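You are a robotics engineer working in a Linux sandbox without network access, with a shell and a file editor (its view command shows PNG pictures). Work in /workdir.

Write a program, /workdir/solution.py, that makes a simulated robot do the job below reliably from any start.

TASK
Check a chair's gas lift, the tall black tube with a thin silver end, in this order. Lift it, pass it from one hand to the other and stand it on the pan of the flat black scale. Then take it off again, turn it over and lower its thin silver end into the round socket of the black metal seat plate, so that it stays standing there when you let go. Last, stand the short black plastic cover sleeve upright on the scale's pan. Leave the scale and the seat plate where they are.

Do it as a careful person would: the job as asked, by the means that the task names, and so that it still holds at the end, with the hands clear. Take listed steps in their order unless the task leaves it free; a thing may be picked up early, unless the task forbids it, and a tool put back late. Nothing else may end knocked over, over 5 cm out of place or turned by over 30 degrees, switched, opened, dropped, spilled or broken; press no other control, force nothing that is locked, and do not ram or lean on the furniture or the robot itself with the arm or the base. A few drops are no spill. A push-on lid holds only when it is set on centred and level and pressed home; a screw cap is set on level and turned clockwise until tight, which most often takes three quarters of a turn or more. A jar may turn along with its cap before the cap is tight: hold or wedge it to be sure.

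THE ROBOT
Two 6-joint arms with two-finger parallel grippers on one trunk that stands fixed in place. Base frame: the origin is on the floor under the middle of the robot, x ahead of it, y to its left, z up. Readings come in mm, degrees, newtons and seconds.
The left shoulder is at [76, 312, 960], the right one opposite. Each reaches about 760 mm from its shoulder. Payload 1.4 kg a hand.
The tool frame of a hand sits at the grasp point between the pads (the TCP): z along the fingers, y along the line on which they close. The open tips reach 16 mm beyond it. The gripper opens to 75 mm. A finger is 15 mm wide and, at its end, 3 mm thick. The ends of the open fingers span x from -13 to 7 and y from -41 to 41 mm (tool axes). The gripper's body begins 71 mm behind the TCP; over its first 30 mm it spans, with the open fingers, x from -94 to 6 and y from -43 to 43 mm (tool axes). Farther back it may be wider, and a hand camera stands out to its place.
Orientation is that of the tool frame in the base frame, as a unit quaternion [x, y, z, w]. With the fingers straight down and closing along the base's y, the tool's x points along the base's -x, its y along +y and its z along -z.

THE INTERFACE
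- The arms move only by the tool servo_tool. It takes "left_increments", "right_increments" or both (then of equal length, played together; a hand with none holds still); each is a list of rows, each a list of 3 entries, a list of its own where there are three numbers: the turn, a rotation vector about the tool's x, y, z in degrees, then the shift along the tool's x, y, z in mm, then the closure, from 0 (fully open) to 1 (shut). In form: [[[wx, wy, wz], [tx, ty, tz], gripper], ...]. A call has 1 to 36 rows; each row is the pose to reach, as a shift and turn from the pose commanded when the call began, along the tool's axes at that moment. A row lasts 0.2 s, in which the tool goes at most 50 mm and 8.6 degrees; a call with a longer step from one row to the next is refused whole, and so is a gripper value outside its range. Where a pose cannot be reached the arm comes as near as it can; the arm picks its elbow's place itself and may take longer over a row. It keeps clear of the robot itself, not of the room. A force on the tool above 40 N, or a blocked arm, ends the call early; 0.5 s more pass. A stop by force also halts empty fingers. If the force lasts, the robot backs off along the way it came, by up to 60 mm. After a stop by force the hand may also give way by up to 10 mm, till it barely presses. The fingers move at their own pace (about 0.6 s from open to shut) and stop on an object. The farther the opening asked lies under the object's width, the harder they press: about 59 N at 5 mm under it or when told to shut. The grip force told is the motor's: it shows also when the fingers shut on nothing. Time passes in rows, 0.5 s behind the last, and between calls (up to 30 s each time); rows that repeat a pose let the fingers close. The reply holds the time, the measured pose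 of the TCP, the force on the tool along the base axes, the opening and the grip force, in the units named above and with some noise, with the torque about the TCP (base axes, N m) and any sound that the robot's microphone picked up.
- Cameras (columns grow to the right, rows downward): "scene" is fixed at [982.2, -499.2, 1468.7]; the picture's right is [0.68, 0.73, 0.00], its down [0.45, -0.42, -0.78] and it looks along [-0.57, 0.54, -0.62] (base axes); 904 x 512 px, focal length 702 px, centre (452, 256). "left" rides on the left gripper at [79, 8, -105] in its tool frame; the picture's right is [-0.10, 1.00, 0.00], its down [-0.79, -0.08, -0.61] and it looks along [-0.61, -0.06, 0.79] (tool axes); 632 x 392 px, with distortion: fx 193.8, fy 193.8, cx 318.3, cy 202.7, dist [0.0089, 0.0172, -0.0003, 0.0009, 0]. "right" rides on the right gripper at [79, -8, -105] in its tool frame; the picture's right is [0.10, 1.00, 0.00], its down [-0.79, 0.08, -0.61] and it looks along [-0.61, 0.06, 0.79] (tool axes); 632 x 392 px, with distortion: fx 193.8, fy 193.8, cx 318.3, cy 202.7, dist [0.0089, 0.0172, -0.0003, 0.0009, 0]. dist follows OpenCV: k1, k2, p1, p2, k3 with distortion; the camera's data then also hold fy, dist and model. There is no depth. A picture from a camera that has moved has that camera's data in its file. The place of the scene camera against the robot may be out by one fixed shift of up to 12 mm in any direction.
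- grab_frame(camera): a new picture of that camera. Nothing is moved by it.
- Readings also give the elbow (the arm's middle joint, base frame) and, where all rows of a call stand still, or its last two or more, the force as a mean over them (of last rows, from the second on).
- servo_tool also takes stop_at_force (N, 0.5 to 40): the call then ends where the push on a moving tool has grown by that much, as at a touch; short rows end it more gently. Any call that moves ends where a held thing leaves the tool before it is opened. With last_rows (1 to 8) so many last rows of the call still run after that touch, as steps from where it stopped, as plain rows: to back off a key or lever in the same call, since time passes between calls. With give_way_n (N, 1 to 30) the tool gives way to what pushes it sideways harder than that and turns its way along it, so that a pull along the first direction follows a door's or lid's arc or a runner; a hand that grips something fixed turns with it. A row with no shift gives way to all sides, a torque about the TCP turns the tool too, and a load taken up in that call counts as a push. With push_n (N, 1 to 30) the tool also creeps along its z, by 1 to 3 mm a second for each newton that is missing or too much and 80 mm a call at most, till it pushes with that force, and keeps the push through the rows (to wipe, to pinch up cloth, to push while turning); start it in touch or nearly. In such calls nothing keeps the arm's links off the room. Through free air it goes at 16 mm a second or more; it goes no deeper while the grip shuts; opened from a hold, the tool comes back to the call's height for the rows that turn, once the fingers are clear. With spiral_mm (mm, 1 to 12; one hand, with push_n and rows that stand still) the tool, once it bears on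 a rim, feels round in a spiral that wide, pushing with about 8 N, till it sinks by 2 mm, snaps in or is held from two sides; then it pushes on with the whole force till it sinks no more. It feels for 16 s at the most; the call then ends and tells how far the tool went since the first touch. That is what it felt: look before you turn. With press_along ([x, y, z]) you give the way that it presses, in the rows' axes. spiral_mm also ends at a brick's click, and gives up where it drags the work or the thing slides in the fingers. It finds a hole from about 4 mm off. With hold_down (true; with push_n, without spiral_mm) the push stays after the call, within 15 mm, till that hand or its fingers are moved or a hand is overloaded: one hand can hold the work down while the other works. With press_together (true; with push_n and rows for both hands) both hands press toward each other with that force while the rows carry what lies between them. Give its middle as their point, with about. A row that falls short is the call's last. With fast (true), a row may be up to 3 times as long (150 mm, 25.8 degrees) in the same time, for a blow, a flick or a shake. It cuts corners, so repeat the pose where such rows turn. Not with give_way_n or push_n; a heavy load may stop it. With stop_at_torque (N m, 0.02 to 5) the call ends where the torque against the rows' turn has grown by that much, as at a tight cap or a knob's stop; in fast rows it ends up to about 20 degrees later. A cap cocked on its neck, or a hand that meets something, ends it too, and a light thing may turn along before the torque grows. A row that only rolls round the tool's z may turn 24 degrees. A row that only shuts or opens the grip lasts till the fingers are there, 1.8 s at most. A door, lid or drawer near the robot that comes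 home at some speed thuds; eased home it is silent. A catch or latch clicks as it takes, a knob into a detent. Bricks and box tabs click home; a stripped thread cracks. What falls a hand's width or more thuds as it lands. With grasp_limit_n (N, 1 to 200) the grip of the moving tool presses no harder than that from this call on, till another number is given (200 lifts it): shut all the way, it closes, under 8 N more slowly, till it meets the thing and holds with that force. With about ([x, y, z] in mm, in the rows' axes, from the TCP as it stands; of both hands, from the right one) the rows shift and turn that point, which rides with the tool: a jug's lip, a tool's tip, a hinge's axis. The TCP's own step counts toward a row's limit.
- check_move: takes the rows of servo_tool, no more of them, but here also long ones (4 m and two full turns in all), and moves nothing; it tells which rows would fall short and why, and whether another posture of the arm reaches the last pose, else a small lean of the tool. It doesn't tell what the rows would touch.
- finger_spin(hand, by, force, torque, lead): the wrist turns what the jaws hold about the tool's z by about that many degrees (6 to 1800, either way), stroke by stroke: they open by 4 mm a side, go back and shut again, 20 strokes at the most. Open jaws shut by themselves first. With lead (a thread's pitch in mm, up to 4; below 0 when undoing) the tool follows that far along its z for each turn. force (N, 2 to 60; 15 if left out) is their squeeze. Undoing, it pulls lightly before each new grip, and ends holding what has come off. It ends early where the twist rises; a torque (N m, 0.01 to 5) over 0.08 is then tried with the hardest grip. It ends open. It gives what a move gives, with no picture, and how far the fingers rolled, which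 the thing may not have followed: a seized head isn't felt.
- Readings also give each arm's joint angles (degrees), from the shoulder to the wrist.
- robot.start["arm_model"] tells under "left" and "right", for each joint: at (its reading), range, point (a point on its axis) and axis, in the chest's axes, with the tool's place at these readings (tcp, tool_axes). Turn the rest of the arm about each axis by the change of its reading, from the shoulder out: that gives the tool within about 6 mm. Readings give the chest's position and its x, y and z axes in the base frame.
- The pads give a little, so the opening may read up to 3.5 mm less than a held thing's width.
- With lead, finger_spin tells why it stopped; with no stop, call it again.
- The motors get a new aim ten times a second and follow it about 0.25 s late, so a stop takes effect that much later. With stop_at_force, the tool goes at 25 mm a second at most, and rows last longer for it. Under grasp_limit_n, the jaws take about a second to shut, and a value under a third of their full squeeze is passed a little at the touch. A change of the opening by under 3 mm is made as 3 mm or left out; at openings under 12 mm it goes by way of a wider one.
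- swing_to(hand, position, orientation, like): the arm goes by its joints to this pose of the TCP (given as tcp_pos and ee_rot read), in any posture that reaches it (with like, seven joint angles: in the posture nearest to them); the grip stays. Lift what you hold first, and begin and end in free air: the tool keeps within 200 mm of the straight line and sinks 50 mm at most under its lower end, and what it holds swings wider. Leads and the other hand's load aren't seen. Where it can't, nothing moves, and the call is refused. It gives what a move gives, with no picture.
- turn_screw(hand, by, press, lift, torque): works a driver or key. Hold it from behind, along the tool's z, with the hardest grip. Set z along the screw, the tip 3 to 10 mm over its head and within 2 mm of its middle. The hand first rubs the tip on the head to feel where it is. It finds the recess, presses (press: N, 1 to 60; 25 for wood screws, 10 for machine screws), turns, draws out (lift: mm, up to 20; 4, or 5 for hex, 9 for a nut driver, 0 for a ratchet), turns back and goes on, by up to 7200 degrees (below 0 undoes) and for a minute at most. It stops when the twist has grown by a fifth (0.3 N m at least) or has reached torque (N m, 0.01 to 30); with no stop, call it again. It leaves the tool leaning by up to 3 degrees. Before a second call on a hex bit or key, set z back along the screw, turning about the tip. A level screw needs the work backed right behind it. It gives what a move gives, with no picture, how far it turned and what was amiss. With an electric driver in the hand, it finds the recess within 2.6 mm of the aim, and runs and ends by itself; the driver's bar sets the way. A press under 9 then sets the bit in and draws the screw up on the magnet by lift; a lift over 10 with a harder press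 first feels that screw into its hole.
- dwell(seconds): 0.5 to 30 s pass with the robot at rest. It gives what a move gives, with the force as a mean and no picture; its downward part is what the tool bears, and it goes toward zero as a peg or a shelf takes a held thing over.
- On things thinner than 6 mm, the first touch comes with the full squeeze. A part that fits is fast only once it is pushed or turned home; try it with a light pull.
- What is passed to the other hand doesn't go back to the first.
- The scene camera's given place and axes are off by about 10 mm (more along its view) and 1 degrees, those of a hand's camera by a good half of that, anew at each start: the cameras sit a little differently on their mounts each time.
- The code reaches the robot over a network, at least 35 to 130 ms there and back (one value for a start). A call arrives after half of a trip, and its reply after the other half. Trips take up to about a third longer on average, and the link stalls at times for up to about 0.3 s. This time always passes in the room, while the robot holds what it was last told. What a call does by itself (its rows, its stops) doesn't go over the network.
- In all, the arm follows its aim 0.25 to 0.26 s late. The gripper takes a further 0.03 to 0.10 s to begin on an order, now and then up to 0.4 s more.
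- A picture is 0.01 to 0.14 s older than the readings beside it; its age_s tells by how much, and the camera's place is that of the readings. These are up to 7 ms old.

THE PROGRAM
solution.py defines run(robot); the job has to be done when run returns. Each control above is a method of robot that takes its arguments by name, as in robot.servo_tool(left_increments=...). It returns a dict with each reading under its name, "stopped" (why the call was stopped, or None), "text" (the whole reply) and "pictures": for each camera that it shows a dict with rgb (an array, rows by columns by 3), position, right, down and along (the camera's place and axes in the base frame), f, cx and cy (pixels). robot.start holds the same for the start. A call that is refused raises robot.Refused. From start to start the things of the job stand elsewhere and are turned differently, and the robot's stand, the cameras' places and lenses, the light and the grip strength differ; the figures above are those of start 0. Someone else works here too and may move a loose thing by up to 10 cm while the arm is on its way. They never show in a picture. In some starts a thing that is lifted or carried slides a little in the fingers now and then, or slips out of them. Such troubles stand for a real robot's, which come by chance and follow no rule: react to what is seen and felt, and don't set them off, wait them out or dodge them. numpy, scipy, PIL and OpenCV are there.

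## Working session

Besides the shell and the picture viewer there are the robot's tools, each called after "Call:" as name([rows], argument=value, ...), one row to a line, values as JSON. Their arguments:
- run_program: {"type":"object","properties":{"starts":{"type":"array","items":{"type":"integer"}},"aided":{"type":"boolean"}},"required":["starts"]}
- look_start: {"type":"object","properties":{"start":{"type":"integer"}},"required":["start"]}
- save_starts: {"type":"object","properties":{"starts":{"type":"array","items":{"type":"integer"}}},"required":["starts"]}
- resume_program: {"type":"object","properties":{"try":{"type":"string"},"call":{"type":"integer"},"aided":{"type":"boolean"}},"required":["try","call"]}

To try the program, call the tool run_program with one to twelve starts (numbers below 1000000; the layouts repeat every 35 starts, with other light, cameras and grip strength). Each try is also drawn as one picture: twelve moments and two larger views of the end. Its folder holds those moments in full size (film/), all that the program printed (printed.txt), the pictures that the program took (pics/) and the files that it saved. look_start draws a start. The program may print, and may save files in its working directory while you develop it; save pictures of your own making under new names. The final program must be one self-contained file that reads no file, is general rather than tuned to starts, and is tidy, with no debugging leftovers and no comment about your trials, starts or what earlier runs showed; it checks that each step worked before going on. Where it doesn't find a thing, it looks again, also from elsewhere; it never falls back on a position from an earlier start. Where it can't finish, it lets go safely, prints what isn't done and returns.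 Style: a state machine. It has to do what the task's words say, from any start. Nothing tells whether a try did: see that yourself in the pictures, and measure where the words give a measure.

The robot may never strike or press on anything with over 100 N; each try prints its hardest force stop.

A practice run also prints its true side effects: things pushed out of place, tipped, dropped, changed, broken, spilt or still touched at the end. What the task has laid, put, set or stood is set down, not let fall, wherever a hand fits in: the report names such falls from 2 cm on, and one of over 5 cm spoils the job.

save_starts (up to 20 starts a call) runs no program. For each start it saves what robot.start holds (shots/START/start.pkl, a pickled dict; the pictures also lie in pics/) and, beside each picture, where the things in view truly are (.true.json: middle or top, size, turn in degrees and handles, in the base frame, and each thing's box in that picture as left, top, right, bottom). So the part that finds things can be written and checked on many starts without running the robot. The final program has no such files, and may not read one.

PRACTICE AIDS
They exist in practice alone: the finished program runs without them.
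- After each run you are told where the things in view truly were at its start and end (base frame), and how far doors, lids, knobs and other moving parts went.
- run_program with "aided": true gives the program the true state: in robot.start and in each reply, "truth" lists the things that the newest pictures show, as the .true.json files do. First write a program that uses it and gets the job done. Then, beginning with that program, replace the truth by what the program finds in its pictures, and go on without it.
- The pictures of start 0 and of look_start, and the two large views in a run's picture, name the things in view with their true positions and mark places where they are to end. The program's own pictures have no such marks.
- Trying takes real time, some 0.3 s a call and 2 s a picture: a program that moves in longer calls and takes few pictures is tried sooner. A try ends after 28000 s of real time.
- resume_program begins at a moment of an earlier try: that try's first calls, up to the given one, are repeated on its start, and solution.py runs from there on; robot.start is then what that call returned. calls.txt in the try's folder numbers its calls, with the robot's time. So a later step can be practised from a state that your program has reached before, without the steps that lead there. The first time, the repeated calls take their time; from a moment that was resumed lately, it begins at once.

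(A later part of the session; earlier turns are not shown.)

```bash
cd /workdir && cat src/f_plan.py src/g_hands.py
```

```text
# ---------------------------------------------------------------- choosing postures and ways

CLUTTER_HEIGHT, ENOUGH = 110.0, 15.0


def box_distance(capsules, T, low, high):
    """Distances from capsules to a box given in the frame T."""
    a, b = apply(inverse(T), capsules[..., :3]), apply(inverse(T), capsules[..., 3:6])
    points = a[..., None, :] + np.linspace(0, 1, 6)[:, None] * (b - a)[..., None, :]
    outside = np.maximum(low - points, points - high)
    distance = np.linalg.norm(np.maximum(outside, 0), axis=-1) + np.minimum(outside.max(-1), 0)
    return distance.min(-1) - capsules[..., 6]


def rooms(world, arm, q, load=None, gap=None, skip=None, other_q=None):
    """For each capsule of an arm at postures: the room to what is flat, and to everything else."""
    moving = arm.capsules(q, gap, load)
    fixed = [POLE, arm.other.capsules(arm.other.q if other_q is None else other_q) + [0, 0, 0, 0, 0, 0, 6]]
    below = np.minimum(moving[..., 2], moving[..., 5]) - moving[..., 6] - TABLE
    for body in world.things.values():
        if body not in (arm.load, skip) and (load is None or body.shape is not load[0]):
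            fixed.append(moved_capsules(body.world(), body.shape.capsules))
            if body.shape.slab is not None:
                below = np.minimum(below, box_distance(moving, body.world(), -body.shape.slab, body.shape.slab))
    room = capsule_distance(moving, np.concatenate(fixed))
    room[..., 2:] = np.minimum(room[..., 2:], box_distance(moving[..., 2:, :], np.eye(4), Chest.LOW, Chest.HIGH))
    ahead, behind = moving[..., arm.CAMERA:, None, :], moving[..., None, arm.LINKS, :]
    fold = segment_distance(ahead[..., :3], ahead[..., 3:6], behind[..., :3], behind[..., 3:6]) - ahead[..., 6] - behind[..., 6]
    room[..., arm.CAMERA:] = np.minimum(room[..., arm.CAMERA:], fold.min(-1))
    return below, room


def clearance(world, arm, q):
    """The least room round an arm and its load at postures."""
    return np.minimum(*rooms(world, arm, q, arm.carried())).min(-1)


def headroom(world, arm, q):
    """How far an arm and its load stay from what may stand where the table isn't known to be bare."""
    capsules = arm.capsules(q, load=arm.carried())[..., arm.LINKS.stop:, :]
    ends = capsules[..., :6].reshape(capsules.shape[:-1] + (2, 3))
    if Lift in world.things:
        room = np.maximum(ends[..., 2] - TABLE - CLUTTER_HEIGHT, world.elbow_room(ends))
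    else:
        room = ends[..., 2] - TABLE - Lift.LENGTH
    return (room.min(-1) - capsules[..., 6]).min(-1)


def find_way(world, arm, goal):
    """Postures that lead to the goal with room to spare, or None; less room is asked near both ends."""
    def room_at(q):
        return np.stack([clearance(world, arm, q), headroom(world, arm, q)], -1)

    def clear(a, b):
        q = between(a, b)
        away = np.abs(q[:, None] - ends).max(-1)
        need = (end_room - 3 + away[..., None] * [0.8, 1.5]).min(1)
        return (room_at(q) >= np.minimum(need, margins)).all()

    ends = np.array([arm.q, goal])
    end_room = room_at(ends)
    for margins in ((28, 10), (22, -np.inf), (12, -np.inf)):
        way = [goal] if clear(arm.q, goal) else detour(arm, goal, clear)
        if way:
            return way
    return None


def detour(arm, goal, clear, turns=700):
    """Grow trees of postures from both ends until they meet, and cut the way's corners."""
    random, start = np.random.default_rng(1), arm.q
    trees = [[[start]], [[goal]]]
    for turn in range(turns):
        grown, facing = trees[turn % 2], trees[1 - turn % 2]
        aim = start + random.uniform() * (goal - start) + random.normal(size=6) * min(8 + turn / 10, 50)
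        aim = np.clip(aim, arm.kin.low + 8, arm.kin.high - 8)
        branch = min(grown, key=lambda b: np.abs(b[-1] - aim).sum())
        aim = branch[-1] + (aim - branch[-1]) * min(1, random.uniform(8, 30) / np.abs(aim - branch[-1]).max())
        if ease_of(arm, aim, arm.carried()) < 4 or not clear(branch[-1], aim):
            continue
        grown.append(branch + [aim])
        other = min(facing, key=lambda b: np.abs(b[-1] - aim).sum())
        if clear(aim, other[-1]):
            way = grown[-1] + other[::-1] if turn % 2 == 0 else other + grown[-1][::-1]
            kept = [0]
            while kept[-1] < len(way) - 1:
                last = kept[-1]
                kept.append(next(k for k in range(len(way) - 1, last, -1) if k == last + 1 or clear(way[last], way[k])))
            return [way[k] for k in kept[1:]]
    return None


def grip_of(height, dip, depth=0.0, flipped=False):
    """The pose in the tool frame of an upright round thing, taken with dipped fingers.

    The grasp point is at a height and a depth beyond the thing's axis; flipped gives the grip
    that has dipped fingers when the thing is upside down."""
    R = (HEAD_DOWN[:3, :3] if flipped else np.eye(3)) @ tool_axes(0.0, dip)
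    return inverse(pose(R, [depth, 0, height]))


def raised(T, mm):
    T = np.array(T)
    T[..., 2, 3] += mm
    return T


def backed(T, mm):
    return T @ pose(None, [0, 0, -mm])


def ease_of(arm, q, load=None):
    """The degrees left to a joint limit, a straight elbow or a wrist that lines up two joints."""
    slack = np.minimum(arm.kin.slack(q), arm.kin.slack(q + arm.sag(q, load)))
    return np.min([slack, 78 - np.abs(q[..., 4]), (arm.kin.bend(q + arm.error[:6]) - 9.5) / 2.5], axis=0)


def ease(arm, T, load=None):
    """How easy tool poses are; below zero they are out of reach."""
    q, short = arm.posture_for(T)
    return np.minimum(ease_of(arm, q, load) - short / 2, ENOUGH)


def rate(world, arm, stages, cost=0.0, most=1200, **situation):
    """Score ways of doing something; each stage is (tool poses, load), with one pose for each way.

    A way gets marks up to ENOUGH for its ease, its room over what is flat and its room elsewhere,
    and each has to be above zero. Its score is what the marks lack, plus its cost, below zero.
    The fingers, the camera and the load need less room, and the load may rest on what is flat."""
    marks = np.zeros((3, len(stages[0][0])))
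    marks[0] = np.min([ease(arm, T, load) for T, load in stages], axis=0)
    order = np.argsort(np.where(marks[0] > 0, cost - marks[0], np.inf))[:most]
    marks[1:, order] = ENOUGH
    for T, load in stages:
        below, room = rooms(world, arm, arm.posture_for(T[order])[0], load, **situation)
        below[:, np.r_[arm.FINGERS, arm.CAMERA - 1, arm.CAMERA]] *= 4
        below[:, arm.LOAD] += 100
        room[:, arm.FINGERS] *= 1.5
        room[:, arm.LOAD] *= 2
        marks[1:, order] = np.minimum(marks[1:, order], np.min([below, room], axis=-1) / 2)
    return np.where((marks > 0).all(0), (marks - ENOUGH).sum(0) - cost, -np.inf)


def strain(arm, T):
    """A cost that favours straight wrists and short moves, and shuns postures in which the arm was held up."""
    q = arm.posture_for(T)[0]
    sore = sum(np.exp(-(np.abs(q - spot).max(-1) / 15) ** 2) for spot in arm.sore_spots)
    return 0.03 * np.abs(q[..., 4]) + 0.01 * np.abs(q - arm.q).max(-1) + 6 * sore


def lookout(world, arm, points, other_q):
    """A posture from which an arm's camera sees points well, across the scene camera's line of sight."""
    random, count, middle = np.random.default_rng(1), 8000, points.mean(0)
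    heading, dip = random.uniform(-180, 180, count), random.uniform(12, 70, count)
    sight, distance = tool_axes(heading, dip)[..., 2], random.uniform(200, 600, count)
    T = np.tile(np.eye(4), (count, 1, 1))
    T[:, :3, :3] = tool_axes(heading + random.uniform(-40, 40, count), dip + random.uniform(5, 40, count))
    eyes = middle - distance[:, None] * sight
    T[:, :3, 3] = eyes - T[:, :3, :3] @ arm.mount.local()[:3, 3]
    easy = ease(arm, T) > 8
    T, eyes, heading, distance = T[easy], eyes[easy], heading[easy], distance[easy]
    q = arm.posture_for(T)[0]
    other = arm.other.capsules(other_q, load=arm.other.carried())
    below, room = rooms(world, arm, q, other_q=other_q)
    room = np.min([below - 20, room, capsule_distance(arm.capsules(q), other) - 25], axis=(0, 2))
    local = np.einsum("nji,nkj->nki", (T @ arm.mount.local())[:, :3, :3], points - eyes[:, None])
    seen = arm.sample_view.clear[arm.sample_view.index(arm.sample_view.pixels(local))] > 0
    blockers = np.r_[other[:arm.CAMERA], world.bulk(arm.other.load)]
    blockers = blockers[(segment_distance(points[:, None], points[:, None], blockers[:, :3], blockers[:, 3:6]) > blockers[:, 6]).all(0)]
    gaps = segment_distance(eyes[:, None, None], points[None, :, None], blockers[:, :3], blockers[:, 3:6]) - blockers[:, 6]
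    score = (seen & (gaps.min(-1) > 8)).mean(1) ** 2 / (distance + 150) * (room > 32) * (headroom(world, arm, q) > 12)
    score *= 0.25 + np.abs(np.sin(np.radians(heading) - np.arctan2(*(middle - world.scene.world()[:3, 3])[1::-1])))
    return q[(score * (1 - np.abs(q - arm.q).max(-1) / 900)).argmax()] if score.any() else None


# ---------------------------------------------------------------- taking and putting

SPINS, LEANS = np.arange(-180, 180, 3.0), np.array([0, -6, 6, -12, 12.0])
STANDOFF, HOVER, OPEN = 70.0, 50.0, 75.0


def spins_for(T):
    """The turns about a thing's own axis from which a hand may come."""
    if upright(T):
        return SPINS
    down = T[:3, :3].T @ -UP
    return np.degrees(np.arctan2(down[1], down[0])) + np.r_[LEANS, -20, 20, -28, 28, -37, 37, -46, 46]


def opening_for(body, grip):
    """The fingers come wide open, except to the rod of a lying lift, where the table is in their way."""
    thin = body.shape.radius_at(height_of(grip)) == Lift.ROD
    return 44.0 if thin and not upright(body.world()) else OPEN


class Hands:
    """The skills that the job is made of."""

    PARKED = np.array([42, -15, 0, 85, 0, 0.0])

    def __init__(self, robot):
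        self.robot = robot
        self.left, self.right = Arm(robot, "left"), Arm(robot, "right")
        self.left.other, self.right.other = self.right, self.left
        self.arms = (self.left, self.right)
        self.world = World(robot, {arm.name: arm for arm in self.arms})

    def mirrored(self, arm, q):
        """A posture of the left arm, for either."""
        return np.array(q, float) * ([1] * 6 if arm is self.left else [-1, 1, 1, 1, -1, -1])

    def go(self, arm, q):
        """Move to a posture by a clear way, more gently with a load; an idle arm makes room if need be."""
        if np.abs(q - arm.q).max() < 1.5:
            return
        way = find_way(self.world, arm, q)
        if way is None and arm.other.load is None:
            aside = find_way(self.world, arm.other, self.mirrored(arm.other, self.PARKED))
            if aside is not None:
                arm.other.follow(aside)
                way = find_way(self.world, arm, q)
        if way is None:
            raise Trouble(f"the {arm.name} arm finds no clear way")
        arm.follow(way, *((32.0, 6.0) if arm.load is None else (24.0, 4.5)))

    def park(self, arm):
        self.go(arm, self.mirrored(arm, self.PARKED))

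    def draw_back(self, arm):
        """Take a hand, with what it holds, straight away from what it is close to."""
        here = arm.hand.world()
        moves = [raised(here, HOVER), raised(backed(here, HOVER / 2), HOVER / 2)]
        for T in [backed(here, STANDOFF), backed(here, HOVER)] * (arm.load is None) + moves:
            room = clearance(self.world, arm, np.array([arm.q, arm.posture_for(T)[0]]))
            if ease(arm, T, arm.carried()) > -3 and room[1] > min(room[0] - 3, 5):
                return arm.line(T)

    # -- looking

    def look(self, *arms):
        """Look with the scene camera and those of some arms; things that have gone astray are trouble."""
        for arm in self.arms:
            if arm.load is not None and not arm.holds():
                raise Trouble(f"the {arm.load.shape.name} has left the fingers")
        moved = self.world.look(*(arm.name for arm in arms))
        if moved:
            raise Trouble(f"the {moved[0].name} has been moved")

    def sight(self, body, arm, *watchers):
        """Look, and look again with an open mind, until an arm's camera bears out where a thing is."""
        for doubt, share in ((0, 0.58), (2.5, 0.52), (4, 0.45)):
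            if doubt:
                arm.loosen(doubt)
                self.world.loosen(body, 4 * doubt)
            self.look(arm, *watchers)
            blind = self.world.shown(body, self.world.views[arm.name]) is None
            if self.world.confirms(body, None if blind or body.parent is not None else arm.name, share):
                return
        if body.parent is None:
            self.world.forget(body)
        raise Trouble(f"the {body.shape.name} isn't seen where it should be")

    def watch(self, arm, points, other_q):
        """Bring an arm's camera to where it sees points, out of the way of a posture of the other arm."""
        q = lookout(self.world, arm, points, other_q)
        if q is not None:
            self.go(arm, q)

    # -- taking

    def rate_hold(self, arm, places, shape, grip, cost):
        """Score taking a thing with a grip, and lifting it, were it at each of some places."""
        T, body = places @ inverse(grip), self.world.things[type(shape)]
        stages = [(T, None), (backed(T, STANDOFF), None), (raised(T, HOVER), (shape, grip))]
        return rate(self.world, arm, stages, cost + strain(arm, T), gap=opening_for(body, grip), skip=body,
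                    other_q=self.mirrored(arm.other, self.PARKED))

    def hold_for(self, arm, body, grips):
        """The best way for an arm to take a thing with one of some (grip, cost): score, grip, spin."""
        best, spins = (-np.inf, None, None), spins_for(body.world())
        for grip, cost in sorted(grips, key=lambda g: g[1]):
            if -cost > best[0]:
                score = self.rate_hold(arm, spun(body.world(), spins), body.shape, grip, cost)
                best = max(best, (score.max(), grip, spins[score.argmax()]), key=lambda hold: hold[0])
        return best

    def close_on(self, arm, body, grip, spin):
        """Come up to a thing in steps, correcting by sight, and close the fingers on it."""
        def wish():
            return spun(body.world(), spin) @ inverse(grip)

        def goal(back):
            return arm.pose_at(arm.posture_for(backed(wish(), back))[0])

        def come_to(back, lead=0.0):
            T = goal(back)
            arm.line(shifted(T, lead), free=back > 0)
            miss = (arm.hand.world() - T)[:3, 3]
            if np.linalg.norm(miss) > 20:
                arm.sore_spots.append(arm.q)
                raise Trouble(f"the {arm.name} hand is held up")
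            self.sight(body, arm, *watchers)
            if ease(arm, wish()) < -1:
                raise Trouble(f"the {body.shape.name} needs another grip")
            return miss

        watchers = [arm.other] * (body.parent is not None)
        if opening_for(body, grip) < OPEN:
            arm.grip(1 - opening_for(body, grip) / OPEN)
        above = raised(goal(STANDOFF), HOVER)
        if not watchers and gap_between(arm.hand.world(), above)[0] > 100 and ease(arm, above) > 2:
            if clearance(self.world, arm, arm.posture_for(above)[0]) > 25:
                self.go(arm, arm.posture_for(above)[0])
                self.look(arm)
        self.go(arm, arm.posture_for(goal(STANDOFF))[0])
        self.sight(body, arm, *watchers)
        come_to(32.0)
        lead = np.zeros(3)
        for tolerance in (3.5, 4.5, 6.0, 9.0):
            lead = np.clip(lead - 0.6 * come_to(0.0, lead), -5, 5)
            if gap_between(arm.hand.world(), goal(0.0))[0] < tolerance:
                break
            arm.line(goal(28.0))
        else:
            arm.sore_spots.append(arm.q)
            raise Trouble(f"the {arm.name} hand doesn't come to rest at the {body.shape.name}")
        arm.grip(1.0, grasp_limit_n=body.shape.SQUEEZE)
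        if not body.shape.fills(arm.gap, height_of(grip)):
            raise Trouble(f"the {arm.name} fingers didn't close on the {body.shape.name}")
        grip = inverse(arm.hand.world()) @ body.world()
        grip = turned(grip, align(grip[:3, 2], grip[:3, 2] * [1, 0, 1]), apply(grip, height_of(grip) * UP))
        grip[1, 3] = 0
        body.parent, arm.load = arm.hand, body
        body.reset(grip, slide_of(grip, 2.0))

    def take(self, arm, body, grip, spin):
        self.park(arm.other)
        self.close_on(arm, body, grip, spin)
        play({arm: arm.shift_load(1.0)})
        arm.line(raised(arm.hand.world(), HOVER))
        self.sight(body, arm)

    # -- putting

    def place_for(self, arm, places, cost):
        """The best of some places for what an arm holds."""
        T, load = places @ inverse(arm.load.local()), arm.carried()
        stages = [(T, load), (raised(T, HOVER), load), (backed(T, STANDOFF), None)]
        score = rate(self.world, arm, stages, cost + strain(arm, T), gap=OPEN)
        if not np.isfinite(score).any():
            raise Trouble(f"the {arm.name} arm has no place for the {arm.load.shape.name}")
        return places[score.argmax()]

    def put(self, arm, place):
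        """Set what an arm holds down at a place, let go and draw back; gives the thing at rest."""
        body = arm.load
        self.go(arm, arm.posture_for(raised(place @ inverse(body.local()), HOVER))[0])
        self.sight(body, arm)
        arm.line(raised(place @ inverse(body.local()), 14))
        self.look(arm)
        return self.set_down(arm, place)

    def set_down(self, arm, place):
        """The end of putting, from just over the place."""
        body = arm.load
        self.touch_down(arm, place)
        height = levelled(body.shape, place)[1][2]
        arm.hand.measured(levelled(body.shape, body.world())[1], height, 1.5)
        arm.after_looking()
        self.look(arm)
        T, point = levelled(body.shape, body.world())
        if gap_between(T, body.world())[1] > 3:
            arm.line(T @ inverse(body.local()), 6.0, free=False)
        return self.let_go(arm, raised(T, height - point[2]), 5)

    def touch_down(self, arm, place, depths=(9, 18, 28, 40)):
        """Lower a load onto a place until something bears it, and leave its weight to that."""
        body = arm.load
        for depth in depths:
            T = raised(place @ inverse(body.local()), -depth)
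            arm.line(T, 7.0, free=False)
            if arm.hand.world()[2, 3] > T[2, 3] + 5:
                reached = shifted(place, levelled(body.shape, body.world())[1] - levelled(body.shape, place)[1])
                return play({arm: arm.shift_load(0.0, raised(reached @ inverse(body.local()), -1.5))})
        raise Trouble(f"nothing bears the {body.shape.name}")

    def let_go(self, arm, T, mm):
        """Open the fingers on a thing that rests within some mm of T, draw back and see that it stays."""
        shape, arm.load = arm.load.shape, None
        body = self.world.rest(shape, T, mm)
        arm.grip(0.0)
        arm.loosen(0.8)
        arm.line(backed(arm.hand.world(), STANDOFF))
        self.sight(body, arm)
        return body
```

```bash
cd /workdir && cat src/e_world.py; cat dev/drop.py dev/res.sh dev/replay.py dev/hooks.py
```

```text
# ---------------------------------------------------------------- what stands where

AREA = (220, 988, -768, 640)
POLE = np.array([[0, 0, 860, 0, 0, 1600, 35.0]])
HALF_TURN, HEAD_DOWN, ON_ITS_SIDE = (pose(rot(turn)) for turn in ([0, 0, 180], [180, 0, 0], [0, 90, 0]))
NO_CAPSULES = np.zeros((0, 7))
PLAIN, LIKELY = 0.62, 0.45


def spun(place, spins):
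    """A place turned about its own z axis by each of some angles."""
    S = np.tile(np.eye(4), np.shape(spins) + (1, 1))
    S[..., :3, :3] = turn_about(2, spins)
    return place @ S


def lying(shape, headings):
    """Poses of a round thing on its side, with its balance point over the origin."""
    return spun(pose(None, shape.RADIUS * UP), headings) @ ON_ITS_SIDE @ pose(None, -shape.BALANCE * UP)


def upright(T):
    return bool(abs(T[2, 2]) > 0.9)


def levelled(shape, T):
    """The nearest pose in which a thing truly stands or lies, and the point that it is turned about."""
    if upright(T):
        return turned(T, align(T[:3, 2], UP * np.sign(T[2, 2])), T[:3, 3]), T[:3, 3]
    middle = apply(T, shape.BALANCE * UP)
    return turned(T, align(T[:3, 2], T[:3, 2] * [1, 1, 0]), middle), middle


def along(T, heights):
    """Points on the axis of a thing at poses T."""
    return T[..., None, :3, 3] + np.asarray(heights, float)[:, None] * T[..., None, :3, 2]


def height_of(grip):
    """How far up its axis a thing is held."""
    return inverse(grip)[2, 3]


def slide_of(grip, mm):
    """A held thing may slide along the pads and swivel between them, but hardly anything else."""
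    tight = min(mm, 4)
    return spread(mm, 0.12 * tight, 0.5 * mm, 0.08 * tight, 0.5 * mm, 0.1 * tight, about=-grip[:3, 3])


def unsure(body):
    return np.abs(body.root).max() > 3


class World:
    """The cameras and the things, kept up to date by fitting their outlines to pictures."""

    SHAPES = (Plate(), Scale(), Lift(), Cover())

    def __init__(self, robot, arms):
        self.robot, self.arms = robot, arms
        self.scene = Node(camera_pose(robot.start["pictures"]["scene"]), spread(10, 10, 10, 0.7, 0.7, 0.7))
        self.chest = Node(np.eye(4), shape=Chest())
        self.things, self.views, self.sightings, self.ruled_out = {}, {}, [], {}
        xs, ys = np.arange(AREA[0], AREA[1], 10), np.arange(AREA[2], AREA[3], 10)
        self.cells = grid_of(xs, ys, [TABLE])
        self.bare, self.room = np.zeros((len(ys), len(xs)), bool), np.zeros((len(ys) + 2, len(xs) + 2))

    def rest(self, shape, T, mm):
        """Note that a thing rests at about this pose."""
        self.things[type(shape)] = Node(T, self.play_of(shape, T, mm), shape=shape)
        return self.things[type(shape)]

    @contextmanager
    def supposing(self, body, T):
        """Plan as if a thing rested at another pose."""
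        self.rest(body.shape, T, 1)
        try:
            yield
        finally:
            self.things[type(body.shape)] = body

    def forget(self, body):
        """Note that a thing isn't where it was taken to be, and may have fallen."""
        del self.things[type(body.shape)]
        self.ruled_out.setdefault(body.shape, []).append(apply(body.world(), body.shape.BALANCE * UP))

    def missing(self):
        return [shape for shape in self.SHAPES if type(shape) not in self.things]

    def play_of(self, shape, T, mm):
        """The ways in which a thing that rests at T may be off."""
        if shape.slab is not None:
            return spread(mm, mm, 0, 0, 0, mm / 2.5)
        if upright(T):
            lean = 0.7 * mm * (T[2, 2] < 0)
            return spread(mm, mm, 0, lean, lean, 0, about=shape.LENGTH * T[:3, 2])
        propped = mm * self.propped(shape, T)
        return spread(mm, mm, propped, propped / 2, propped / 2, mm / 2, about=shape.BALANCE * T[:3, 2])

    def loosen(self, body, mm):
        """Allow that a thing, at rest or held, has moved by some mm since it was seen."""
        body.commit(self.play_of(body.shape, body.local(), mm) if body.parent is None else slide_of(body.local(), mm))

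    def propped(self, shape, T):
        """Whether a fallen thing lies partly on a flat one."""
        return self.off_flats(along(T, np.linspace(0, 1.7, 6) * shape.BALANCE)).min() < 0

    def bulk(self, but=None):
        return np.concatenate([NO_CAPSULES] + [moved_capsules(body.world(), body.shape.capsules)
                                               for body in self.things.values() if body is not but])

    def beside(self, kind, points):
        """How far points lie outside a flat thing's footprint."""
        if kind not in self.things:
            return np.full(len(points), np.inf)
        body = self.things[kind]
        return (np.abs(apply(inverse(body.world()), points)[:, :2]) - body.shape.slab[:2]).max(1)

    def off_flats(self, points):
        return np.minimum(self.beside(Scale, points), self.beside(Plate, points))

    def seat(self, tip_height=Plate.FLOOR_HEIGHT):
        """The lift's pose head down over the socket, with its tip at a height over the table."""
        return pose(None, apply(self.things[Plate].world(), Plate.SOCKET) + (tip_height + Lift.LENGTH) * UP) @ HEAD_DOWN

    def tip(self):
        """Where the lift's tip is, from the point of the table under the socket."""
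        return apply(self.things[Lift].world(), Lift.LENGTH * UP) - apply(self.things[Plate].world(), Plate.SOCKET)

    def in_socket(self):
        return self.things[Lift].parent is None and np.linalg.norm(self.tip() - Plate.FLOOR_HEIGHT * UP) < 8

    def on_pan(self, body):
        T = inverse(self.things[Scale].world()) @ body.world()
        inside = np.abs(T[:3, 3] - Scale.PAN) < np.r_[Scale.PAN_SIZE / 2 - body.shape.RADIUS + 3, 5]
        return body.parent is None and T[2, 2] > 0.9 and inside.all()

    # -- pictures

    def view(self, camera, picture=None):
        """A picture, new unless one is given, with what the robot itself hides of it."""
        picture = picture or self.robot.grab_frame(camera=camera)["pictures"][camera]
        blockers = [POLE]
        for arm in self.arms.values():
            capsules = arm.capsules(arm.q) + [0, 0, 0, 0, 0, 0, 5]
            blockers.append(capsules[arm.LINKS] if arm.name == camera else capsules)
        view = View(picture, self.scene if camera == "scene" else self.arms[camera].mount, np.concatenate(blockers))
        if camera != "scene":
            fingers, to_camera = Fingers(self.arms[camera].gap), inverse(view.node.local())
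            for part in fingers.sides(fingers.BULK) + [fingers.BODY]:
                hull = cv2.convexHull(np.clip(view.pixels(apply(to_camera, part)), -2000, 2000).astype(np.int32))
                cv2.fillConvexPoly(view.clear, hull, 0)
                cv2.polylines(view.clear, [hull], True, 0, 5)
        return view

    def register_scene(self):
        """Pin the scene camera to the robot's own beam."""
        self.views = {"scene": self.view("scene")}
        sightings = [Sighting(self.views["scene"], self.chest)]
        search(sightings, [self.scene])
        refine(sightings, [self.scene])
        self.scene.commit(spread(3, 3, 3, 0.2, 0.2, 0.2))

    def calibrate_mount(self, arm, pictures):
        """Find a camera on its mount from its open fingers; gives how well they fit."""
        fingers = Node(np.eye(4), parent=arm.hand, shape=Fingers(arm.gap))
        sightings = [Sighting(View(picture, arm.mount), fingers) for picture in pictures]
        arm.mount.reset(arm.nominal_mount, arm.mount.root)
        search(sightings, [arm.mount], ((4, 1.0), (2, 0.5), (2, 0.25), (2, 0.1)), 6000)
        refine(sightings, [arm.mount])
        arm.sample_view = self.view(arm.name, pictures[-1])
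        return max(hits / count for hits, count, _ in (s.support() for s in sightings))

    def look(self, *cameras):
        """Take pictures and bring the hands and the things into line with them; gives what has been moved."""
        for arm in self.arms.values():
            if arm.load is not None:
                self.loosen(arm.load, min(0.3 + np.abs(arm.q - arm.seen_at).max() / 3, 4))
            arm.before_looking()
        self.views = {camera: self.view(camera) for camera in ("scene",) + cameras}
        moved = self.follow_up([self.views["scene"]])
        self.fit()
        more = self.follow_up(list(self.views.values())) if cameras else []
        if self.reconsider() or more:
            self.fit()
        return moved + more

    def sightings_of(self, body, views=None):
        others = [b for b in self.things.values() if type(b.shape) is not type(body.shape)]
        return [Sighting(view, body, others) for view in views or self.views.values()]

    def with_rod(self, body, views=None):
        """The sightings of a thing; of a lift that doesn't stand on its foot, those of the rod too."""
        sightings = self.sightings_of(body, views)
        if isinstance(body.shape, Lift) and body.world()[2, 2] < 0.9:
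            sightings += [Sighting(s.view, Node(np.eye(4), parent=body, shape=Rod()), s.others) for s in sightings]
        return sightings

    def fit(self):
        bodies = list(self.things.values())
        self.sightings = [s for body in bodies for s in self.with_rod(body)]
        self.sightings = [s for s in self.sightings + self.sightings_of(self.chest, [self.views["scene"]]) if s.trace() > 6]
        loose = [body for body in bodies if body.parent is None and unsure(body)]
        for body in loose:
            search([s for s in self.sightings if s.body is body and s.view.node is self.scene], [body])
        unplaced = [arm.hand for arm in self.arms.values()]
        for arm in sorted(self.arms.values(), key=lambda a: a.load is not None):
            unplaced.remove(arm.hand)
            own = [s for s in self.sightings if (s.body.rides_on(arm.hand) or s.view.node.rides_on(arm.hand))
                   and not any(s.body.rides_on(hand) for hand in unplaced)]
            if own:
                anchors = [s for s in self.sightings if s.body in loose and s.view.node is self.scene]
                search(own + anchors, [arm.hand] + loose + [body for body in bodies if body is arm.load], WIDE_SEARCH, 5000)
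        refine(self.sightings, [self.scene] + [arm.hand for arm in self.arms.values()] + bodies)
        self.scene.commit(spread(0.3, 0.3, 0.3, 0.02, 0.02, 0.02))
        for arm in self.arms.values():
            arm.after_looking()
        for body in bodies:
            self.loosen(body, 0.4 if body.parent is None else 0.1)

    def shown(self, body, view):
        """The share of a thing's outline that a picture bears out; None where too little of it should show."""
        hits, count, lost = support(self.sightings_of(body, [view]))
        return hits / (count - 0.7 * lost) if count - 0.7 * lost > 25 else None

    def confirms(self, body, camera=None, share=0.55):
        """Whether one of the last pictures, or a camera's, clearly shows the thing where it is taken to be."""
        return any((self.shown(body, view) or 0) > share for name, view in self.views.items() if camera in (None, name))

    def follow_up(self, views):
        """Find again what none of the pictures shows in its place; gives what has been moved."""
        moved = []
        for body in list(self.things.values()):
            T, shape = body.world(), body.shape
            shares = {view: share for view in views if (share := self.shown(body, view)) is not None}
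            astray = shares and max(shares.values()) < (0.35 if shape.slab is None else 0.65)
            if astray and body.parent is None and T[2, 2] > -0.9 and not unsure(body):
                places = [self.find(shape, view, apply(T, shape.BALANCE * UP), not upright(T))[1] for view in shares]
                fit, place = max(((self.rating(Node(P, shape=shape), views), P) for P in places), key=lambda f: f[0])
                if fit > max(0.5, self.rating(body, views) + 0.2):
                    moved.append(self.rest(shape, place, 4).shape)
        return moved

    def other_grips(self, arm):
        """The ways in which a load may have slid in the fingers, each fitted to the pictures.

        Where the pictures or the opening speak against its grip, it may be held anywhere along its length."""
        body, grip = arm.load, arm.load.local()
        seeds, rivals = [grip], []
        if not (self.confirms(body, share=0.4) and body.shape.fills(arm.gap, height_of(grip))):
            plumb = arm.hand.world()[2, :3] * [1, 0, 1] * np.sign(body.world()[2, 2])
            hanging = turned(grip, align(grip[:3, 2], plumb), np.zeros(3))
            heights = [h for h in np.arange(10, body.shape.LENGTH, 22) if body.shape.fills(arm.gap, h)]
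            seeds += [T @ pose(None, (height_of(T) - h) * UP) for T in (grip, hanging) for h in heights]
        for seed in seeds:
            rivals.append(Node(seed, slide_of(seed, 16), arm.hand, body.shape))
            search(self.sightings_of(rivals[-1]), rivals[-1:], WIDE_SEARCH)
            refine(self.sightings_of(rivals[-1]), rivals[-1:])
        return rivals

    def reconsider(self):
        """Try whether a load has slid far in the fingers, or a flat thing lies the other way round."""
        def merit(body):
            return support(self.sightings_of(body)) @ [1, -0.5, 0.3]

        contests = [(arm.load, self.other_grips(arm)) for arm in self.arms.values() if arm.load is not None]
        contests += [(body, [Node(body.local() @ HALF_TURN, shape=body.shape)])
                     for body in self.things.values() if body.shape.slab is not None]
        changed = False
        for body, rivals in contests:
            rival = max(rivals, key=merit)
            if merit(rival) > merit(body) + 8:
                body.reset(rival.local(), body.root if body.parent is None else slide_of(rival.local(), 2))
                changed = True
        return changed

    # -- searching

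    def rating(self, body, views):
        """The share of an outline that lies on edges; less where little of it shows or it isn't black."""
        hits, count, _ = support(self.with_rod(body, views))
        dark = 1.0 if isinstance(body.shape, Scale) else min(1.0, 0.3 + max(blackness(view, body) for view in views))
        return hits / (count + 25) * dark

    def plausibility(self, shape, T):
        """A thing is less likely inside another or where it was ruled out, and likelier on the bare table."""
        middle, points = apply(T, shape.BALANCE * UP), apply(T, shape.black)
        marks = -0.12 * min(2, sum(np.linalg.norm(middle - spot) < 40 for spot in self.ruled_out.get(shape, [])))
        if shape.slab is None:
            others = self.bulk(self.things.get(type(shape)))
            marks -= 0.2 * (capsule_distance(moved_capsules(T, shape.capsules), others).min() < -18)
            if self.bare.any():
                marks += np.where(self.elbow_room(points) > 0, 0.15, -0.12 * (self.off_flats(points) > 20)).mean()
        return marks

    def ground(self, shape, spots):
        """The heights at which a thing could rest at spots; nan where another is in the way."""
        if shape.slab is not None:
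            return np.where(self.beside(Plate if isinstance(shape, Scale) else Scale, spots) > 70, TABLE, np.nan)
        heights = TABLE + Scale.HEIGHT * (self.beside(Scale, spots) < 0)
        return np.where(self.beside(Plate, spots) > (10 if isinstance(shape, Cover) else -45), heights, np.nan)

    def find(self, shape, view, near=None, fallen=False):
        """Search for a thing, all over or near a point; gives how well the best place fits, and its pose."""
        area = AREA if near is None else (near[0] - 128, near[0] + 127, near[1] - 128, near[1] + 127)
        two_ways = shape.slab is not None or fallen
        rests = lying(shape, np.arange(0, 180, 8)) if fallen else spun(np.eye(4), np.arange(0, 180 if two_ways else 1, 6))
        fits = [(0.0, np.eye(4))]
        for T in scan(view, shape, rests, area, lambda spots: self.ground(shape, spots)):
            middle = apply(T, shape.BALANCE * UP * fallen)
            for start in (T, turned(T, HALF_TURN[:3, :3], middle))[:1 + two_ways]:
                body = Node(start, np.c_[self.play_of(shape, start, 9), spread(0, 0, 3, 0, 0, 0)], shape=shape)
                sighting = self.sightings_of(body, [view])
                if fallen:
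                    search(sighting, [body], tries=800)
                refine(sighting, [body], (6, 4, 2))
                place = raised(body.world(), -3 * body.z[-1])
                if fallen and not self.propped(shape, place):
                    place, point = levelled(shape, place)
                    place = raised(place, TABLE + shape.RADIUS - point[2])
                fits.append((self.rating(body, [view]) + self.plausibility(shape, place), place))
        return max(fits, key=lambda fit: fit[0])

    def seek(self, shape, view):
        """Search a picture for a thing that may stand, lie or sit in the socket."""
        fits = [self.find(shape, view)]
        if isinstance(shape, Lift) and Plate in self.things:
            fits.append((self.rating(Node(self.seat(), shape=shape), [view]), self.seat()))
        if shape.slab is None and shape in self.ruled_out and max(fit for fit, _ in fits) < 0.75:
            fits.append(self.find(shape, view, fallen=True))
        return max(fits, key=lambda fit: fit[0])

    # -- the table

    def map_table(self, view):
        """Note the cells that a picture shows to be bare table: those that look like most of it."""
        beside = self.off_flats(self.cells)
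        seen = view.sees(self.cells, self.bulk() + [0, 0, 0, 0, 0, 0, 3]) & (beside > 0)
        seen &= apply(inverse(self.things[Scale].world()), self.cells)[:, 1] > -Scale.slab[1]
        near = seen & (beside < 150)
        if near.sum() > 80:
            colours = np.log(cv2.blur(view.rgb, (3, 3))[view.index(view.project(self.cells))] + 8.0)
            off = colours - np.median(colours[near], axis=0)
            bright = off.mean(1)
            alike = (np.abs(bright + 0.1) < 0.45) & (np.abs(off - bright[:, None]).max(1) < 0.08)
            self.bare |= (seen & alike).reshape(self.bare.shape)
            self.room = 10 * cv2.distanceTransform(np.pad(cv2.medianBlur(self.bare.astype(np.uint8), 3), 1), cv2.DIST_L2, 5) - 5

    def elbow_room(self, points):
        """How far points lie from anything that is not known to be bare table."""
        index = np.rint((points[..., :2] - self.cells[0, :2]) / 10).astype(int) + 1
        index = np.clip(index, 0, np.array(self.room.shape[::-1]) - 1)
        return self.room[index[..., 1], index[..., 0]]

# ---- practice only: lets a load fall once, part way through a carry
class _Dropper:
    def __init__(s,robot):
        s._r=robot; s.start=robot.start; s.Refused=robot.Refused
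        s.rng=np.random.default_rng(int(abs(robot.start['left_tcp_pos'][0]*10+robot.start['right_tcp_pos'][1]*1000+robot.start['right_tcp_pos'][2]*100000)))
        s.state=s.rng.choice(_WHEN); s.done=False
    def __getattr__(s,name): return getattr(s._r,name)
    def servo_tool(s,**k):
        keys=[x for x in k if x.endswith('increments')]; job=_job[0]
        if not s.done and job and _state[0]==s.state and len(keys)==1 and job.holder is not None and keys[0].startswith(job.holder.name) and len(k[keys[0]])>=20 and job.holder.bearing==1:
            rows=k[keys[0]]; r=int(s.rng.integers(5,len(rows)-3)); s.done=True
            s._r.servo_tool(**{keys[0]:rows[:r]+[[rows[r-1][0],rows[r-1][1],0.0]]*2})
            out=dict(s._r.servo_tool(**{keys[0]:[[[0,0,0],[0,0,0],1.0]]*4})); out['stopped']=f'INJECTED row {r} of {len(rows)}'
            return out
        return s._r.servo_tool(**k)
_WHEN=['pass_over','weigh','lay_down','lay_down','insert','insert','stand_cover','stand_cover']
_run0=run
def run(robot): _run0(_Dropper(robot))
# res.sh RUN N [extra.py]: dev build that answers the first N calls from a run's log
cd /workdir; echo "import pickle as _pk; _log=_pk.load(open('/workdir/runs/$1/log.pkl','rb')); _N=$2" > /tmp/head.py; sh dev/mk.sh /tmp/head.py dev/pre.py $3
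"""replay(run): runs the current sources against the logged replies; returns the job at the point of divergence/end"""
from base import *
import sys,os,traceback
class End(Exception): pass
class Replay:
    class Refused(Exception): pass
    def __init__(s,log,stop=None): s.all=log; s.start=log[0][2]; s.log=[log[0]]; s.stop=stop or len(log)
    def __getattr__(s,name):
        def g(**k):
            i=len(s.log)
            if i>=min(len(s.all),s.stop): raise End(f'end at {i}')
            if s.all[i][0]!=name or (name=='grab_frame' and s.all[i][1]!=k): raise End(f'diverged at {i}: {name} vs {s.all[i][0]}')
            s.log.append(s.all[i]); return s.all[i][2]
        return g
def replay(run,stop=None,own=True,hooks=False):
    d=glob.glob(f'/workdir/runs/{run}*')[0]
    src=open(d+'/solution.py').read() if own else open('/workdir/solution.py').read()
    if not hooks: src=src[:src.index('# ---- development hooks')]
    G={}; os.makedirs('/tmp/rp',exist_ok=True); os.chdir('/tmp/rp'); open('/tmp/rp/sol.py','w').write(src); exec(compile(src,'/tmp/rp/sol.py','exec'),G)
    r=Replay(load(run),stop); J=G['Job'](r); loc=[]
    try: J.run()
    except Exception as e:
        print('replay:',repr(e)); loc=[f.f_locals for f,_ in traceback.walk_tb(e.__traceback__)]
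    return J,G,loc

# ---- development hooks
import traceback as _tb, functools as _ft, sys as _sys
np.set_printoptions(suppress=True,linewidth=200,precision=1)
import builtins as _bi
_dbg=[]
def print(*a):
    _dbg.append(' '.join(map(str,a)))
    e=_sys.exc_info()[1]
    if e is not None and not isinstance(e,Trouble): _dbg.append('  '+_tb.format_exc().replace('\n','\n  '))
def _f(v): return '['+' '.join(f'{x:.1f}' for x in np.ravel(v))+']'
_look=World.look
def _hook_look(W,*c):
    t0=_tm.process_time(); out=_look(W,*c); r=W.robot; n=len(r.log)-1
    tr={}
    for e in r.log[-len(c)-1:]:
        for t in e[2].get('truth',[]): tr[t['name']]=t
    s=f'  L{n} '+''.join(x[0] for x in W.views)+' '+' '.join(k.name[:2]+':'+'/'.join('-' if a is None else f'{a*100:.0f}' for a in [W.shown(b,v) for v in W.views.values()]) for k,b in W.things.items())
    held=any(a.load is not None for a in W.arms.values())
    for k,name,mid in((Lift,'gas lift',145),(Cover,'gas lift cover',31)):
        if k in W.things and (k is Lift)!=(Lift in W.things and Plate in W.things and W.in_socket() and (held or W.things[Lift].parent is None and _state[0] in('take_cover','stand_cover','inspect'))):
            b=W.things[k]; T=b.world(); p=apply(T,[0,0,mid]); s+=f' | {_f(p)} t{angle_between(T[:3,2],UP):.1f}'
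            if name in tr: s+=f" err {_f(p-tr[name]['centre'])} {tr[name]['tilt']}"
            if b.parent: G=inverse(b.local()); s+=f' s{G[2,3]:.0f} dip{-np.degrees(np.arcsin(G[2,2])):.0f} dep{G[:2,3]@unit(G[:2,2]):.0f}'
            if k is Lift and T[2,2]<-.9 and Plate in W.things: s+=' tip '+_f(W.tip())
    print(s+f' {_tm.process_time()-t0:.1f}s')
    cv2.imwrite(f'v{n:03d}.jpg',np.hstack([cv2.copyMakeBorder(draw(v,W.sightings,z=1),0,512-v.rgb.shape[0],0,0,0) for v in W.views.values()])[...,::-1])
    return out
World.look=_hook_look
def _wrap(cls,name,after=None,before=None):
    f=getattr(cls,name)
    @_ft.wraps(f)
    def g(s,*a,**k):
        if before: before(s,*a)
        out=f(s,*a,**k)
        if after: after(s,out,*a)
        return out
    setattr(cls,name,g)
def _pose_err(a,T): H=a.hand.world(); return _f(H[:3,3]-T[:3,3])+_f(rotvec(H[:3,:3]@T[:3,:3].T))
def _tip(a):
    if a.load is not None and isinstance(a.load.shape,Lift) and a.load.world()[2,2]<-.9: return ' tip '+_f(_job[0].world.tip())
    return ''
_wrap(Arm,'line',lambda a,o,T,*r:print(f'  {len(a.robot.log)-1} line',a.name[0],_pose_err(a,T)+_tip(a)))
_wrap(Arm,'grip',lambda a,o,c:print(f'  {len(a.robot.log)-1} grip',a.name[0],c,a.gap))
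_wrap(Arm,'follow',lambda a,o,p,mm=28,*r:mm>20 and print(f'  {len(a.robot.log)-1} go',a.name[0],len(p),np.round(p[-1]).astype(int).tolist(),_pose_err(a,a.pose_at(p[-1]))))
_wrap(Hands,'hold_for',lambda s,o,a,*r:print('  hold',a.name,round(o[0],1),None if o[1] is None else _f(inverse(o[1])[:3,3])+f' dip {-np.degrees(np.arcsin(inverse(o[1])[2,2])):.0f}'))
_wrap(World,'find',lambda s,o,sh,*r:print('  find',sh.name,round(o[0],2),_f(o[1][:3,3])+_f(o[1][:3,2])))
_wrap(World,'reconsider',lambda s,o:o and print('  reconsidered'))
_wrap(World,'calibrate_mount',lambda s,o,a,v:print('  mount',a.name,round(o,2),_f(a.mount.root@a.mount.z)))
_state=['']; _job=[None]
def _enter(s,n):
    _state[0]=n; print('STATE',n,len(s.left.robot.log)-1,'t',max(e[2].get('t',0) for e in s.left.robot.log))
for _n in 'survey search chart take_lift pass_over weigh stand_aside lay_down insert fetch_cover unseat take_cover stand_cover inspect recover drag_lift lay_cover_down check_load give_up'.split():
    _wrap(Job,_n,before=lambda s,_n=_n:_enter(s,_n))
def run(robot):
    robot=Recorder(robot); job=None
    try:
        job=_job[0]=Job(robot); job.run()
    except Exception: print('EXC',_tb.format_exc().splitlines()[-1]); print('  '+_tb.format_exc().replace('\n','\n  '))
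    finally:
        robot.save()
        if job:
            W=job.world; cv2.imwrite('bare.png',W.bare.T[::-1,::-1].astype(np.uint8)*255)
            for a in job.arms: print(' ',a.name,'law',_f(a.law.T*10),'err',_f(a.error))
        open('dbg.txt','w').write('\n'.join(_dbg)+'\n')
        _bi.print('\n'.join(l[:110] for l in _dbg if not l.startswith((' ','STATE'))).replace('The gas lift is weighed and stands in the socket; the cover sleeve stands on the scale.','OK')[-600:])
```

```bash
cd /workdir && for s in 85 86 87; do echo == $s; grep -n -E "^(STATE|Trouble|Not)|hold|INJ|find" runs/033_start$s/dbg.txt | cut -c1-150 | head -60; done
```

```text
== 85
1:STATE survey 0 t 0.0
2:  find seat plate 0.9 [746.2 -220.0 715.0][0.0 0.0 1.0]
3:  find scale 0.81 [507.4 -28.7 715.0][0.0 0.0 1.0]
4:  find gas lift 0.56 [328.6 20.1 715.0][0.0 0.0 1.0]
5:  find cover sleeve 0.73 [704.0 257.8 715.0][0.0 0.0 1.0]
14:STATE search 9 t 19.2
16:  find gas lift 0.53 [332.2 19.7 715.0][0.0 0.0 1.0]
17:  find gas lift 0.05 [908.1 601.5 715.0][0.0 0.0 1.0]
18:  find gas lift 0.18 [978.8 -450.7 715.0][0.0 0.0 1.0]
22:  find gas lift 0.53 [332.3 19.7 715.0][0.0 0.0 1.0]
23:  find gas lift 0.71 [329.0 19.9 715.0][0.0 0.0 1.0]
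24:  find gas lift 0.34 [537.4 -521.9 715.0][0.0 0.0 1.0]
26:STATE chart 20 t 31.9
31:STATE take_lift 26 t 46.2
32:  hold left -0.8 [6.0 0.0 235.0] dip 40
43:Trouble in take_lift: stopped in row 6 (left hand): the held thing left the tool; the commanded pose is now the measured one
44:STATE recover 42 t 74.5
48:STATE search 48 t 82.2
50:  find gas lift 0.4 [327.7 24.1 715.0][0.0 0.0 1.0]
51:  find gas lift 0.34 [352.2 19.9 739.8][-1.0 0.2 0.0]
52:  find gas lift 0.32 [471.9 -181.3 715.0][0.0 0.0 1.0]
53:  find gas lift 0.31 [712.8 -296.4 739.5][-0.6 0.8 0.0]
54:  find gas lift 0.32 [983.1 -240.9 715.0][0.0 0.0 1.0]
55:  find gas lift 0.57 [583.8 -175.9 760.2][0.7 -0.7 -0.2]
58:  find gas lift 0.41 [327.7 24.1 715.0][0.0 0.0 1.0]
59:  find gas lift 0.45 [674.0 -4.3 739.8][-0.7 -0.7 -0.0]
60:  find gas lift 0.6 [325.9 24.9 715.0][0.0 0.0 1.0]
61:  find gas lift 0.41 [383.8 -31.7 739.8][0.7 0.7 -0.0]
62:  find gas lift 0.35 [982.8 -240.9 715.0][0.0 0.0 1.0]
63:  find gas lift 0.55 [584.6 -175.5 759.5][0.7 -0.7 -0.1]
67:  find gas lift 0.41 [327.7 24.1 715.0][0.0 0.0 1.0]
68:  find gas lift 0.35 [352.2 20.0 739.8][-1.0 0.2 0.0]
69:  find gas lift 0.31 [590.5 279.7 715.0][0.0 0.0 1.0]
70:  find gas lift 0.26 [987.5 140.2 739.8][-0.1 1.0 0.0]
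71:  find gas lift 0.62 [325.7 23.6 715.0][0.0 0.0 1.0]
72:  find gas lift 0.49 [316.3 2.6 739.8][0.3 0.9 0.0]
74:STATE take_lift 63 t 116.3
75:  hold left -1.8 [6.0 0.0 235.0] dip 40
88:STATE pass_over 81 t 160.3
101:STATE weigh 104 t 206.8
112:STATE take_lift 120 t 241.2
113:  hold right -0.2 [-2.0 0.0 128.0] dip 18
123:STATE lay_down 134 t 262.4
124:Trouble in lay_down: INJECTED row 19 of 36
125:STATE recover 135 t 275.1
128:  find cover sleeve 0.83 [750.7 346.7 715.0][0.0 0.0 1.0]
130:Trouble in recover: the cover sleeve has been moved
131:STATE recover 141 t 282.9
134:STATE search 146 t 290.0
136:  find gas lift 0.36 [378.3 -68.2 715.0][0.0 0.0 1.0]
137:  find gas lift 0.54 [540.6 379.2 739.8][0.9 -0.4 0.0]
138:  find gas lift 0.4 [607.9 352.1 715.0][0.0 0.0 1.0]
139:  find gas lift 0.39 [733.2 285.5 739.8][-0.9 0.4 0.0]
140:  find gas lift 0.32 [707.8 316.1 715.0][0.0 0.0 1.0]
141:  find gas lift 0.63 [737.3 280.0 739.8][-0.9 0.4 0.0]
143:STATE take_lift 152 t 290.0
144:  hold right -inf None
145:  hold right -inf None
146:  hold right -inf None
147:  hold left -inf None
== 86
1:STATE survey 0 t 0.0
2:  find seat plate 0.84 [488.7 -225.7 715.0][0.0 0.0 1.0]
3:  find scale 0.8 [469.7 40.3 715.0][0.0 0.0 1.0]
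4:  find gas lift 0.74 [441.5 188.6 715.0][0.0 0.0 1.0]
5:  find cover sleeve 0.77 [718.9 36.2 715.0][0.0 0.0 1.0]
12:STATE chart 7 t 12.7
17:STATE take_lift 13 t 25.2
18:  hold left -0.7 [6.0 0.0 235.0] dip 40
31:STATE pass_over 31 t 56.2
44:STATE weigh 55 t 103.6
55:STATE take_lift 71 t 141.6
56:  hold right -0.2 [-2.0 0.0 128.0] dip 18
66:STATE lay_down 85 t 160.0
67:Trouble in lay_down: INJECTED row 31 of 36
68:STATE recover 86 t 173.1
72:STATE search 92 t 181.0
74:  find gas lift 0.42 [753.4 -764.1 715.0][0.0 0.0 1.0]
75:  find gas lift 0.75 [640.2 -199.3 739.8][0.9 -0.3 0.0]
76:  find gas lift 0.3 [596.4 105.7 715.0][0.0 0.0 1.0]
77:  find gas lift 0.39 [662.4 599.0 739.8][-0.0 -1.0 0.0]
78:  find gas lift 0.22 [834.9 -370.5 715.0][0.0 0.0 1.0]
79:  find gas lift 0.31 [947.7 -242.0 739.8][0.2 1.0 0.0]
81:STATE take_lift 98 t 181.0
82:  hold right -inf None
83:  hold right -inf None
84:  hold right -inf None
85:  hold left -inf None
86:  hold left -inf None
87:STATE drag_lift 98 t 181.0
88:  hold left -inf None
89:  hold right -21.9 [-11.0 0.0 35.0] dip -25
107:  find seat plate 0.82 [462.6 -279.9 715.0][0.0 0.0 1.0]
109:Trouble in drag_lift: the seat plate has been moved
110:STATE recover 129 t 237.0
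112:STATE take_lift 133 t 240.8
113:  hold right -inf None
114:  hold right -inf None
115:  hold right -inf None
116:  hold left -inf None
117:  hold left -inf None
118:STATE drag_lift 133 t 240.8
119:  hold left -inf None
120:  hold right -17.2 [-11.0 0.0 35.0] dip -25
125:Trouble in drag_lift: the gas lift isn't seen where it should be
126:STATE recover 141 t 254.9
129:STATE search 146 t 263.9
131:  find gas lift 0.42 [753.4 -763.7 715.0][0.0 0.0 1.0]
132:  find gas lift 0.45 [499.2 -117.0 755.3][-0.6 -0.8 0.0]
133:  find gas lift 0.3 [529.3 139.0 715.0][0.0 0.0 1.0]
134:  find gas lift 0.39 [661.4 592.1 739.8][-0.0 -1.0 0.0]
135:  find gas lift 0.37 [652.0 -639.3 715.0][0.0 0.0 1.0]
136:  find gas lift 0.38 [575.2 -240.0 726.7][-0.8 0.6 0.1]
140:  find gas lift 0.42 [753.5 -763.7 715.0][0.0 0.0 1.0]
141:  find gas lift 0.45 [499.3 -116.8 755.9][-0.6 -0.8 -0.0]
142:  find gas lift 0.5 [720.3 -771.1 715.0][0.0 0.0 1.0]
143:  find gas lift 0.54 [561.0 -359.0 739.8][1.0 -0.3 0.0]
144:  find gas lift 0.36 [722.6 -668.6 715.0][0.0 0.0 1.0]
145:  find gas lift 0.44 [445.9 -411.6 744.8][-0.8 0.6 -0.0]
149:  find gas lift 0.42 [753.7 -764.1 715.0][0.0 0.0 1.0]
150:  find gas lift 0.45 [499.3 -116.8 755.8][-0.6 -0.8 -0.0]
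== 87
1:STATE survey 0 t 0.0
2:  find seat plate 0.87 [430.0 -268.6 715.0][0.0 0.0 1.0]
3:  find scale 0.69 [481.8 -8.3 715.0][0.0 0.0 1.0]
4:  find gas lift 0.79 [489.7 234.2 715.0][0.0 0.0 1.0]
5:  find cover sleeve 0.78 [729.5 -3.0 715.0][0.0 0.0 1.0]
10:STATE chart 5 t 0.0
15:STATE take_lift 11 t 16.2
16:  hold left -0.8 [6.0 0.0 235.0] dip 40
29:STATE pass_over 29 t 48.3
42:STATE weigh 52 t 92.8
53:STATE take_lift 68 t 131.9
54:  hold right -0.2 [-2.0 0.0 128.0] dip 18
64:STATE lay_down 82 t 151.6
75:STATE take_lift 97 t 188.9
76:  hold right -5.6 [-9.0 -0.0 112.0] dip -18
87:STATE fetch_cover 114 t 218.2
88:  hold left -18.7 [-15.0 0.0 60.0] dip 21
89:  hold right -25.1 [3.0 0.0 64.5] dip 18
90:STATE insert 114 t 218.2
91:Trouble in insert: INJECTED row 28 of 36
92:STATE recover 115 t 230.4
96:STATE search 121 t 238.8
98:  find gas lift 0.35 [645.3 499.9 715.0][0.0 0.0 1.0]
99:  find gas lift 0.27 [851.5 241.0 739.8][-0.9 0.4 0.0]
100:  find gas lift 0.28 [596.4 79.8 715.0][0.0 0.0 1.0]
101:  find gas lift 0.42 [646.5 551.2 739.8][0.2 -1.0 0.0]
102:  find gas lift 0.43 [603.1 -750.5 715.0][0.0 0.0 1.0]
103:  find gas lift 0.35 [733.3 -602.6 739.8][-0.0 -1.0 0.0]
107:  find gas lift 0.35 [645.4 500.0 715.0][0.0 0.0 1.0]
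108:  find gas lift 0.3 [650.8 338.1 739.8][0.9 -0.4 0.0]
109:  find gas lift 0.47 [662.2 633.1 715.0][0.0 0.0 1.0]
110:  find gas lift 0.65 [707.7 -471.1 739.8][-0.8 0.6 0.0]
111:  find gas lift 0.45 [722.7 -715.1 715.0][0.0 0.0 1.0]
112:  find gas lift 0.66 [707.3 -472.9 739.8][-0.8 0.6 0.0]
114:STATE take_lift 132 t 256.9
115:  hold right -inf None
116:  hold right -inf None
117:  hold right -inf None
118:  hold left -inf None
119:  hold left -inf None
120:STATE drag_lift 132 t 256.9
121:  hold left -inf None
122:  hold right -1.1 [-11.0 0.0 230.0] dip -0
128:  find scale 0.39 [485.7 -10.5 715.0][0.0 0.0 1.0]
129:  find scale 0.47 [417.5 -10.5 715.0][0.0 0.0 1.0]
131:  find scale 0.39 [477.3 -35.5 715.0][0.0 0.0 1.0]
132:  find scale 0.4 [475.2 -35.6 715.0][0.0 0.0 1.0]
134:  find scale 0.48 [417.0 -10.5 715.0][0.0 0.0 1.0]
135:  find scale 0.47 [417.0 -10.4 715.0][0.0 0.0 1.0]
138:  find scale 0.55 [456.5 -34.9 715.0][0.0 0.0 1.0]
139:  find scale 0.54 [456.4 -34.8 715.0][0.0 0.0 1.0]
141:  find scale 0.54 [456.4 -34.8 715.0][0.0 0.0 1.0]
142:  find scale 0.54 [456.4 -34.8 715.0][0.0 0.0 1.0]
152:Trouble in drag_lift: the gas lift isn't seen where it should be
153:STATE recover 162 t 308.4
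156:  find scale 0.4 [478.6 -35.2 715.0][0.0 0.0 1.0]
157:  find scale 0.41 [476.5 -35.4 715.0][0.0 0.0 1.0]
159:STATE search 168 t 318.9
160:  find scale 0.39 [485.1 -10.5 715.0][0.0 0.0 1.0]
161:  find scale 0.39 [485.1 -10.5 715.0][0.0 0.0 1.0]
```

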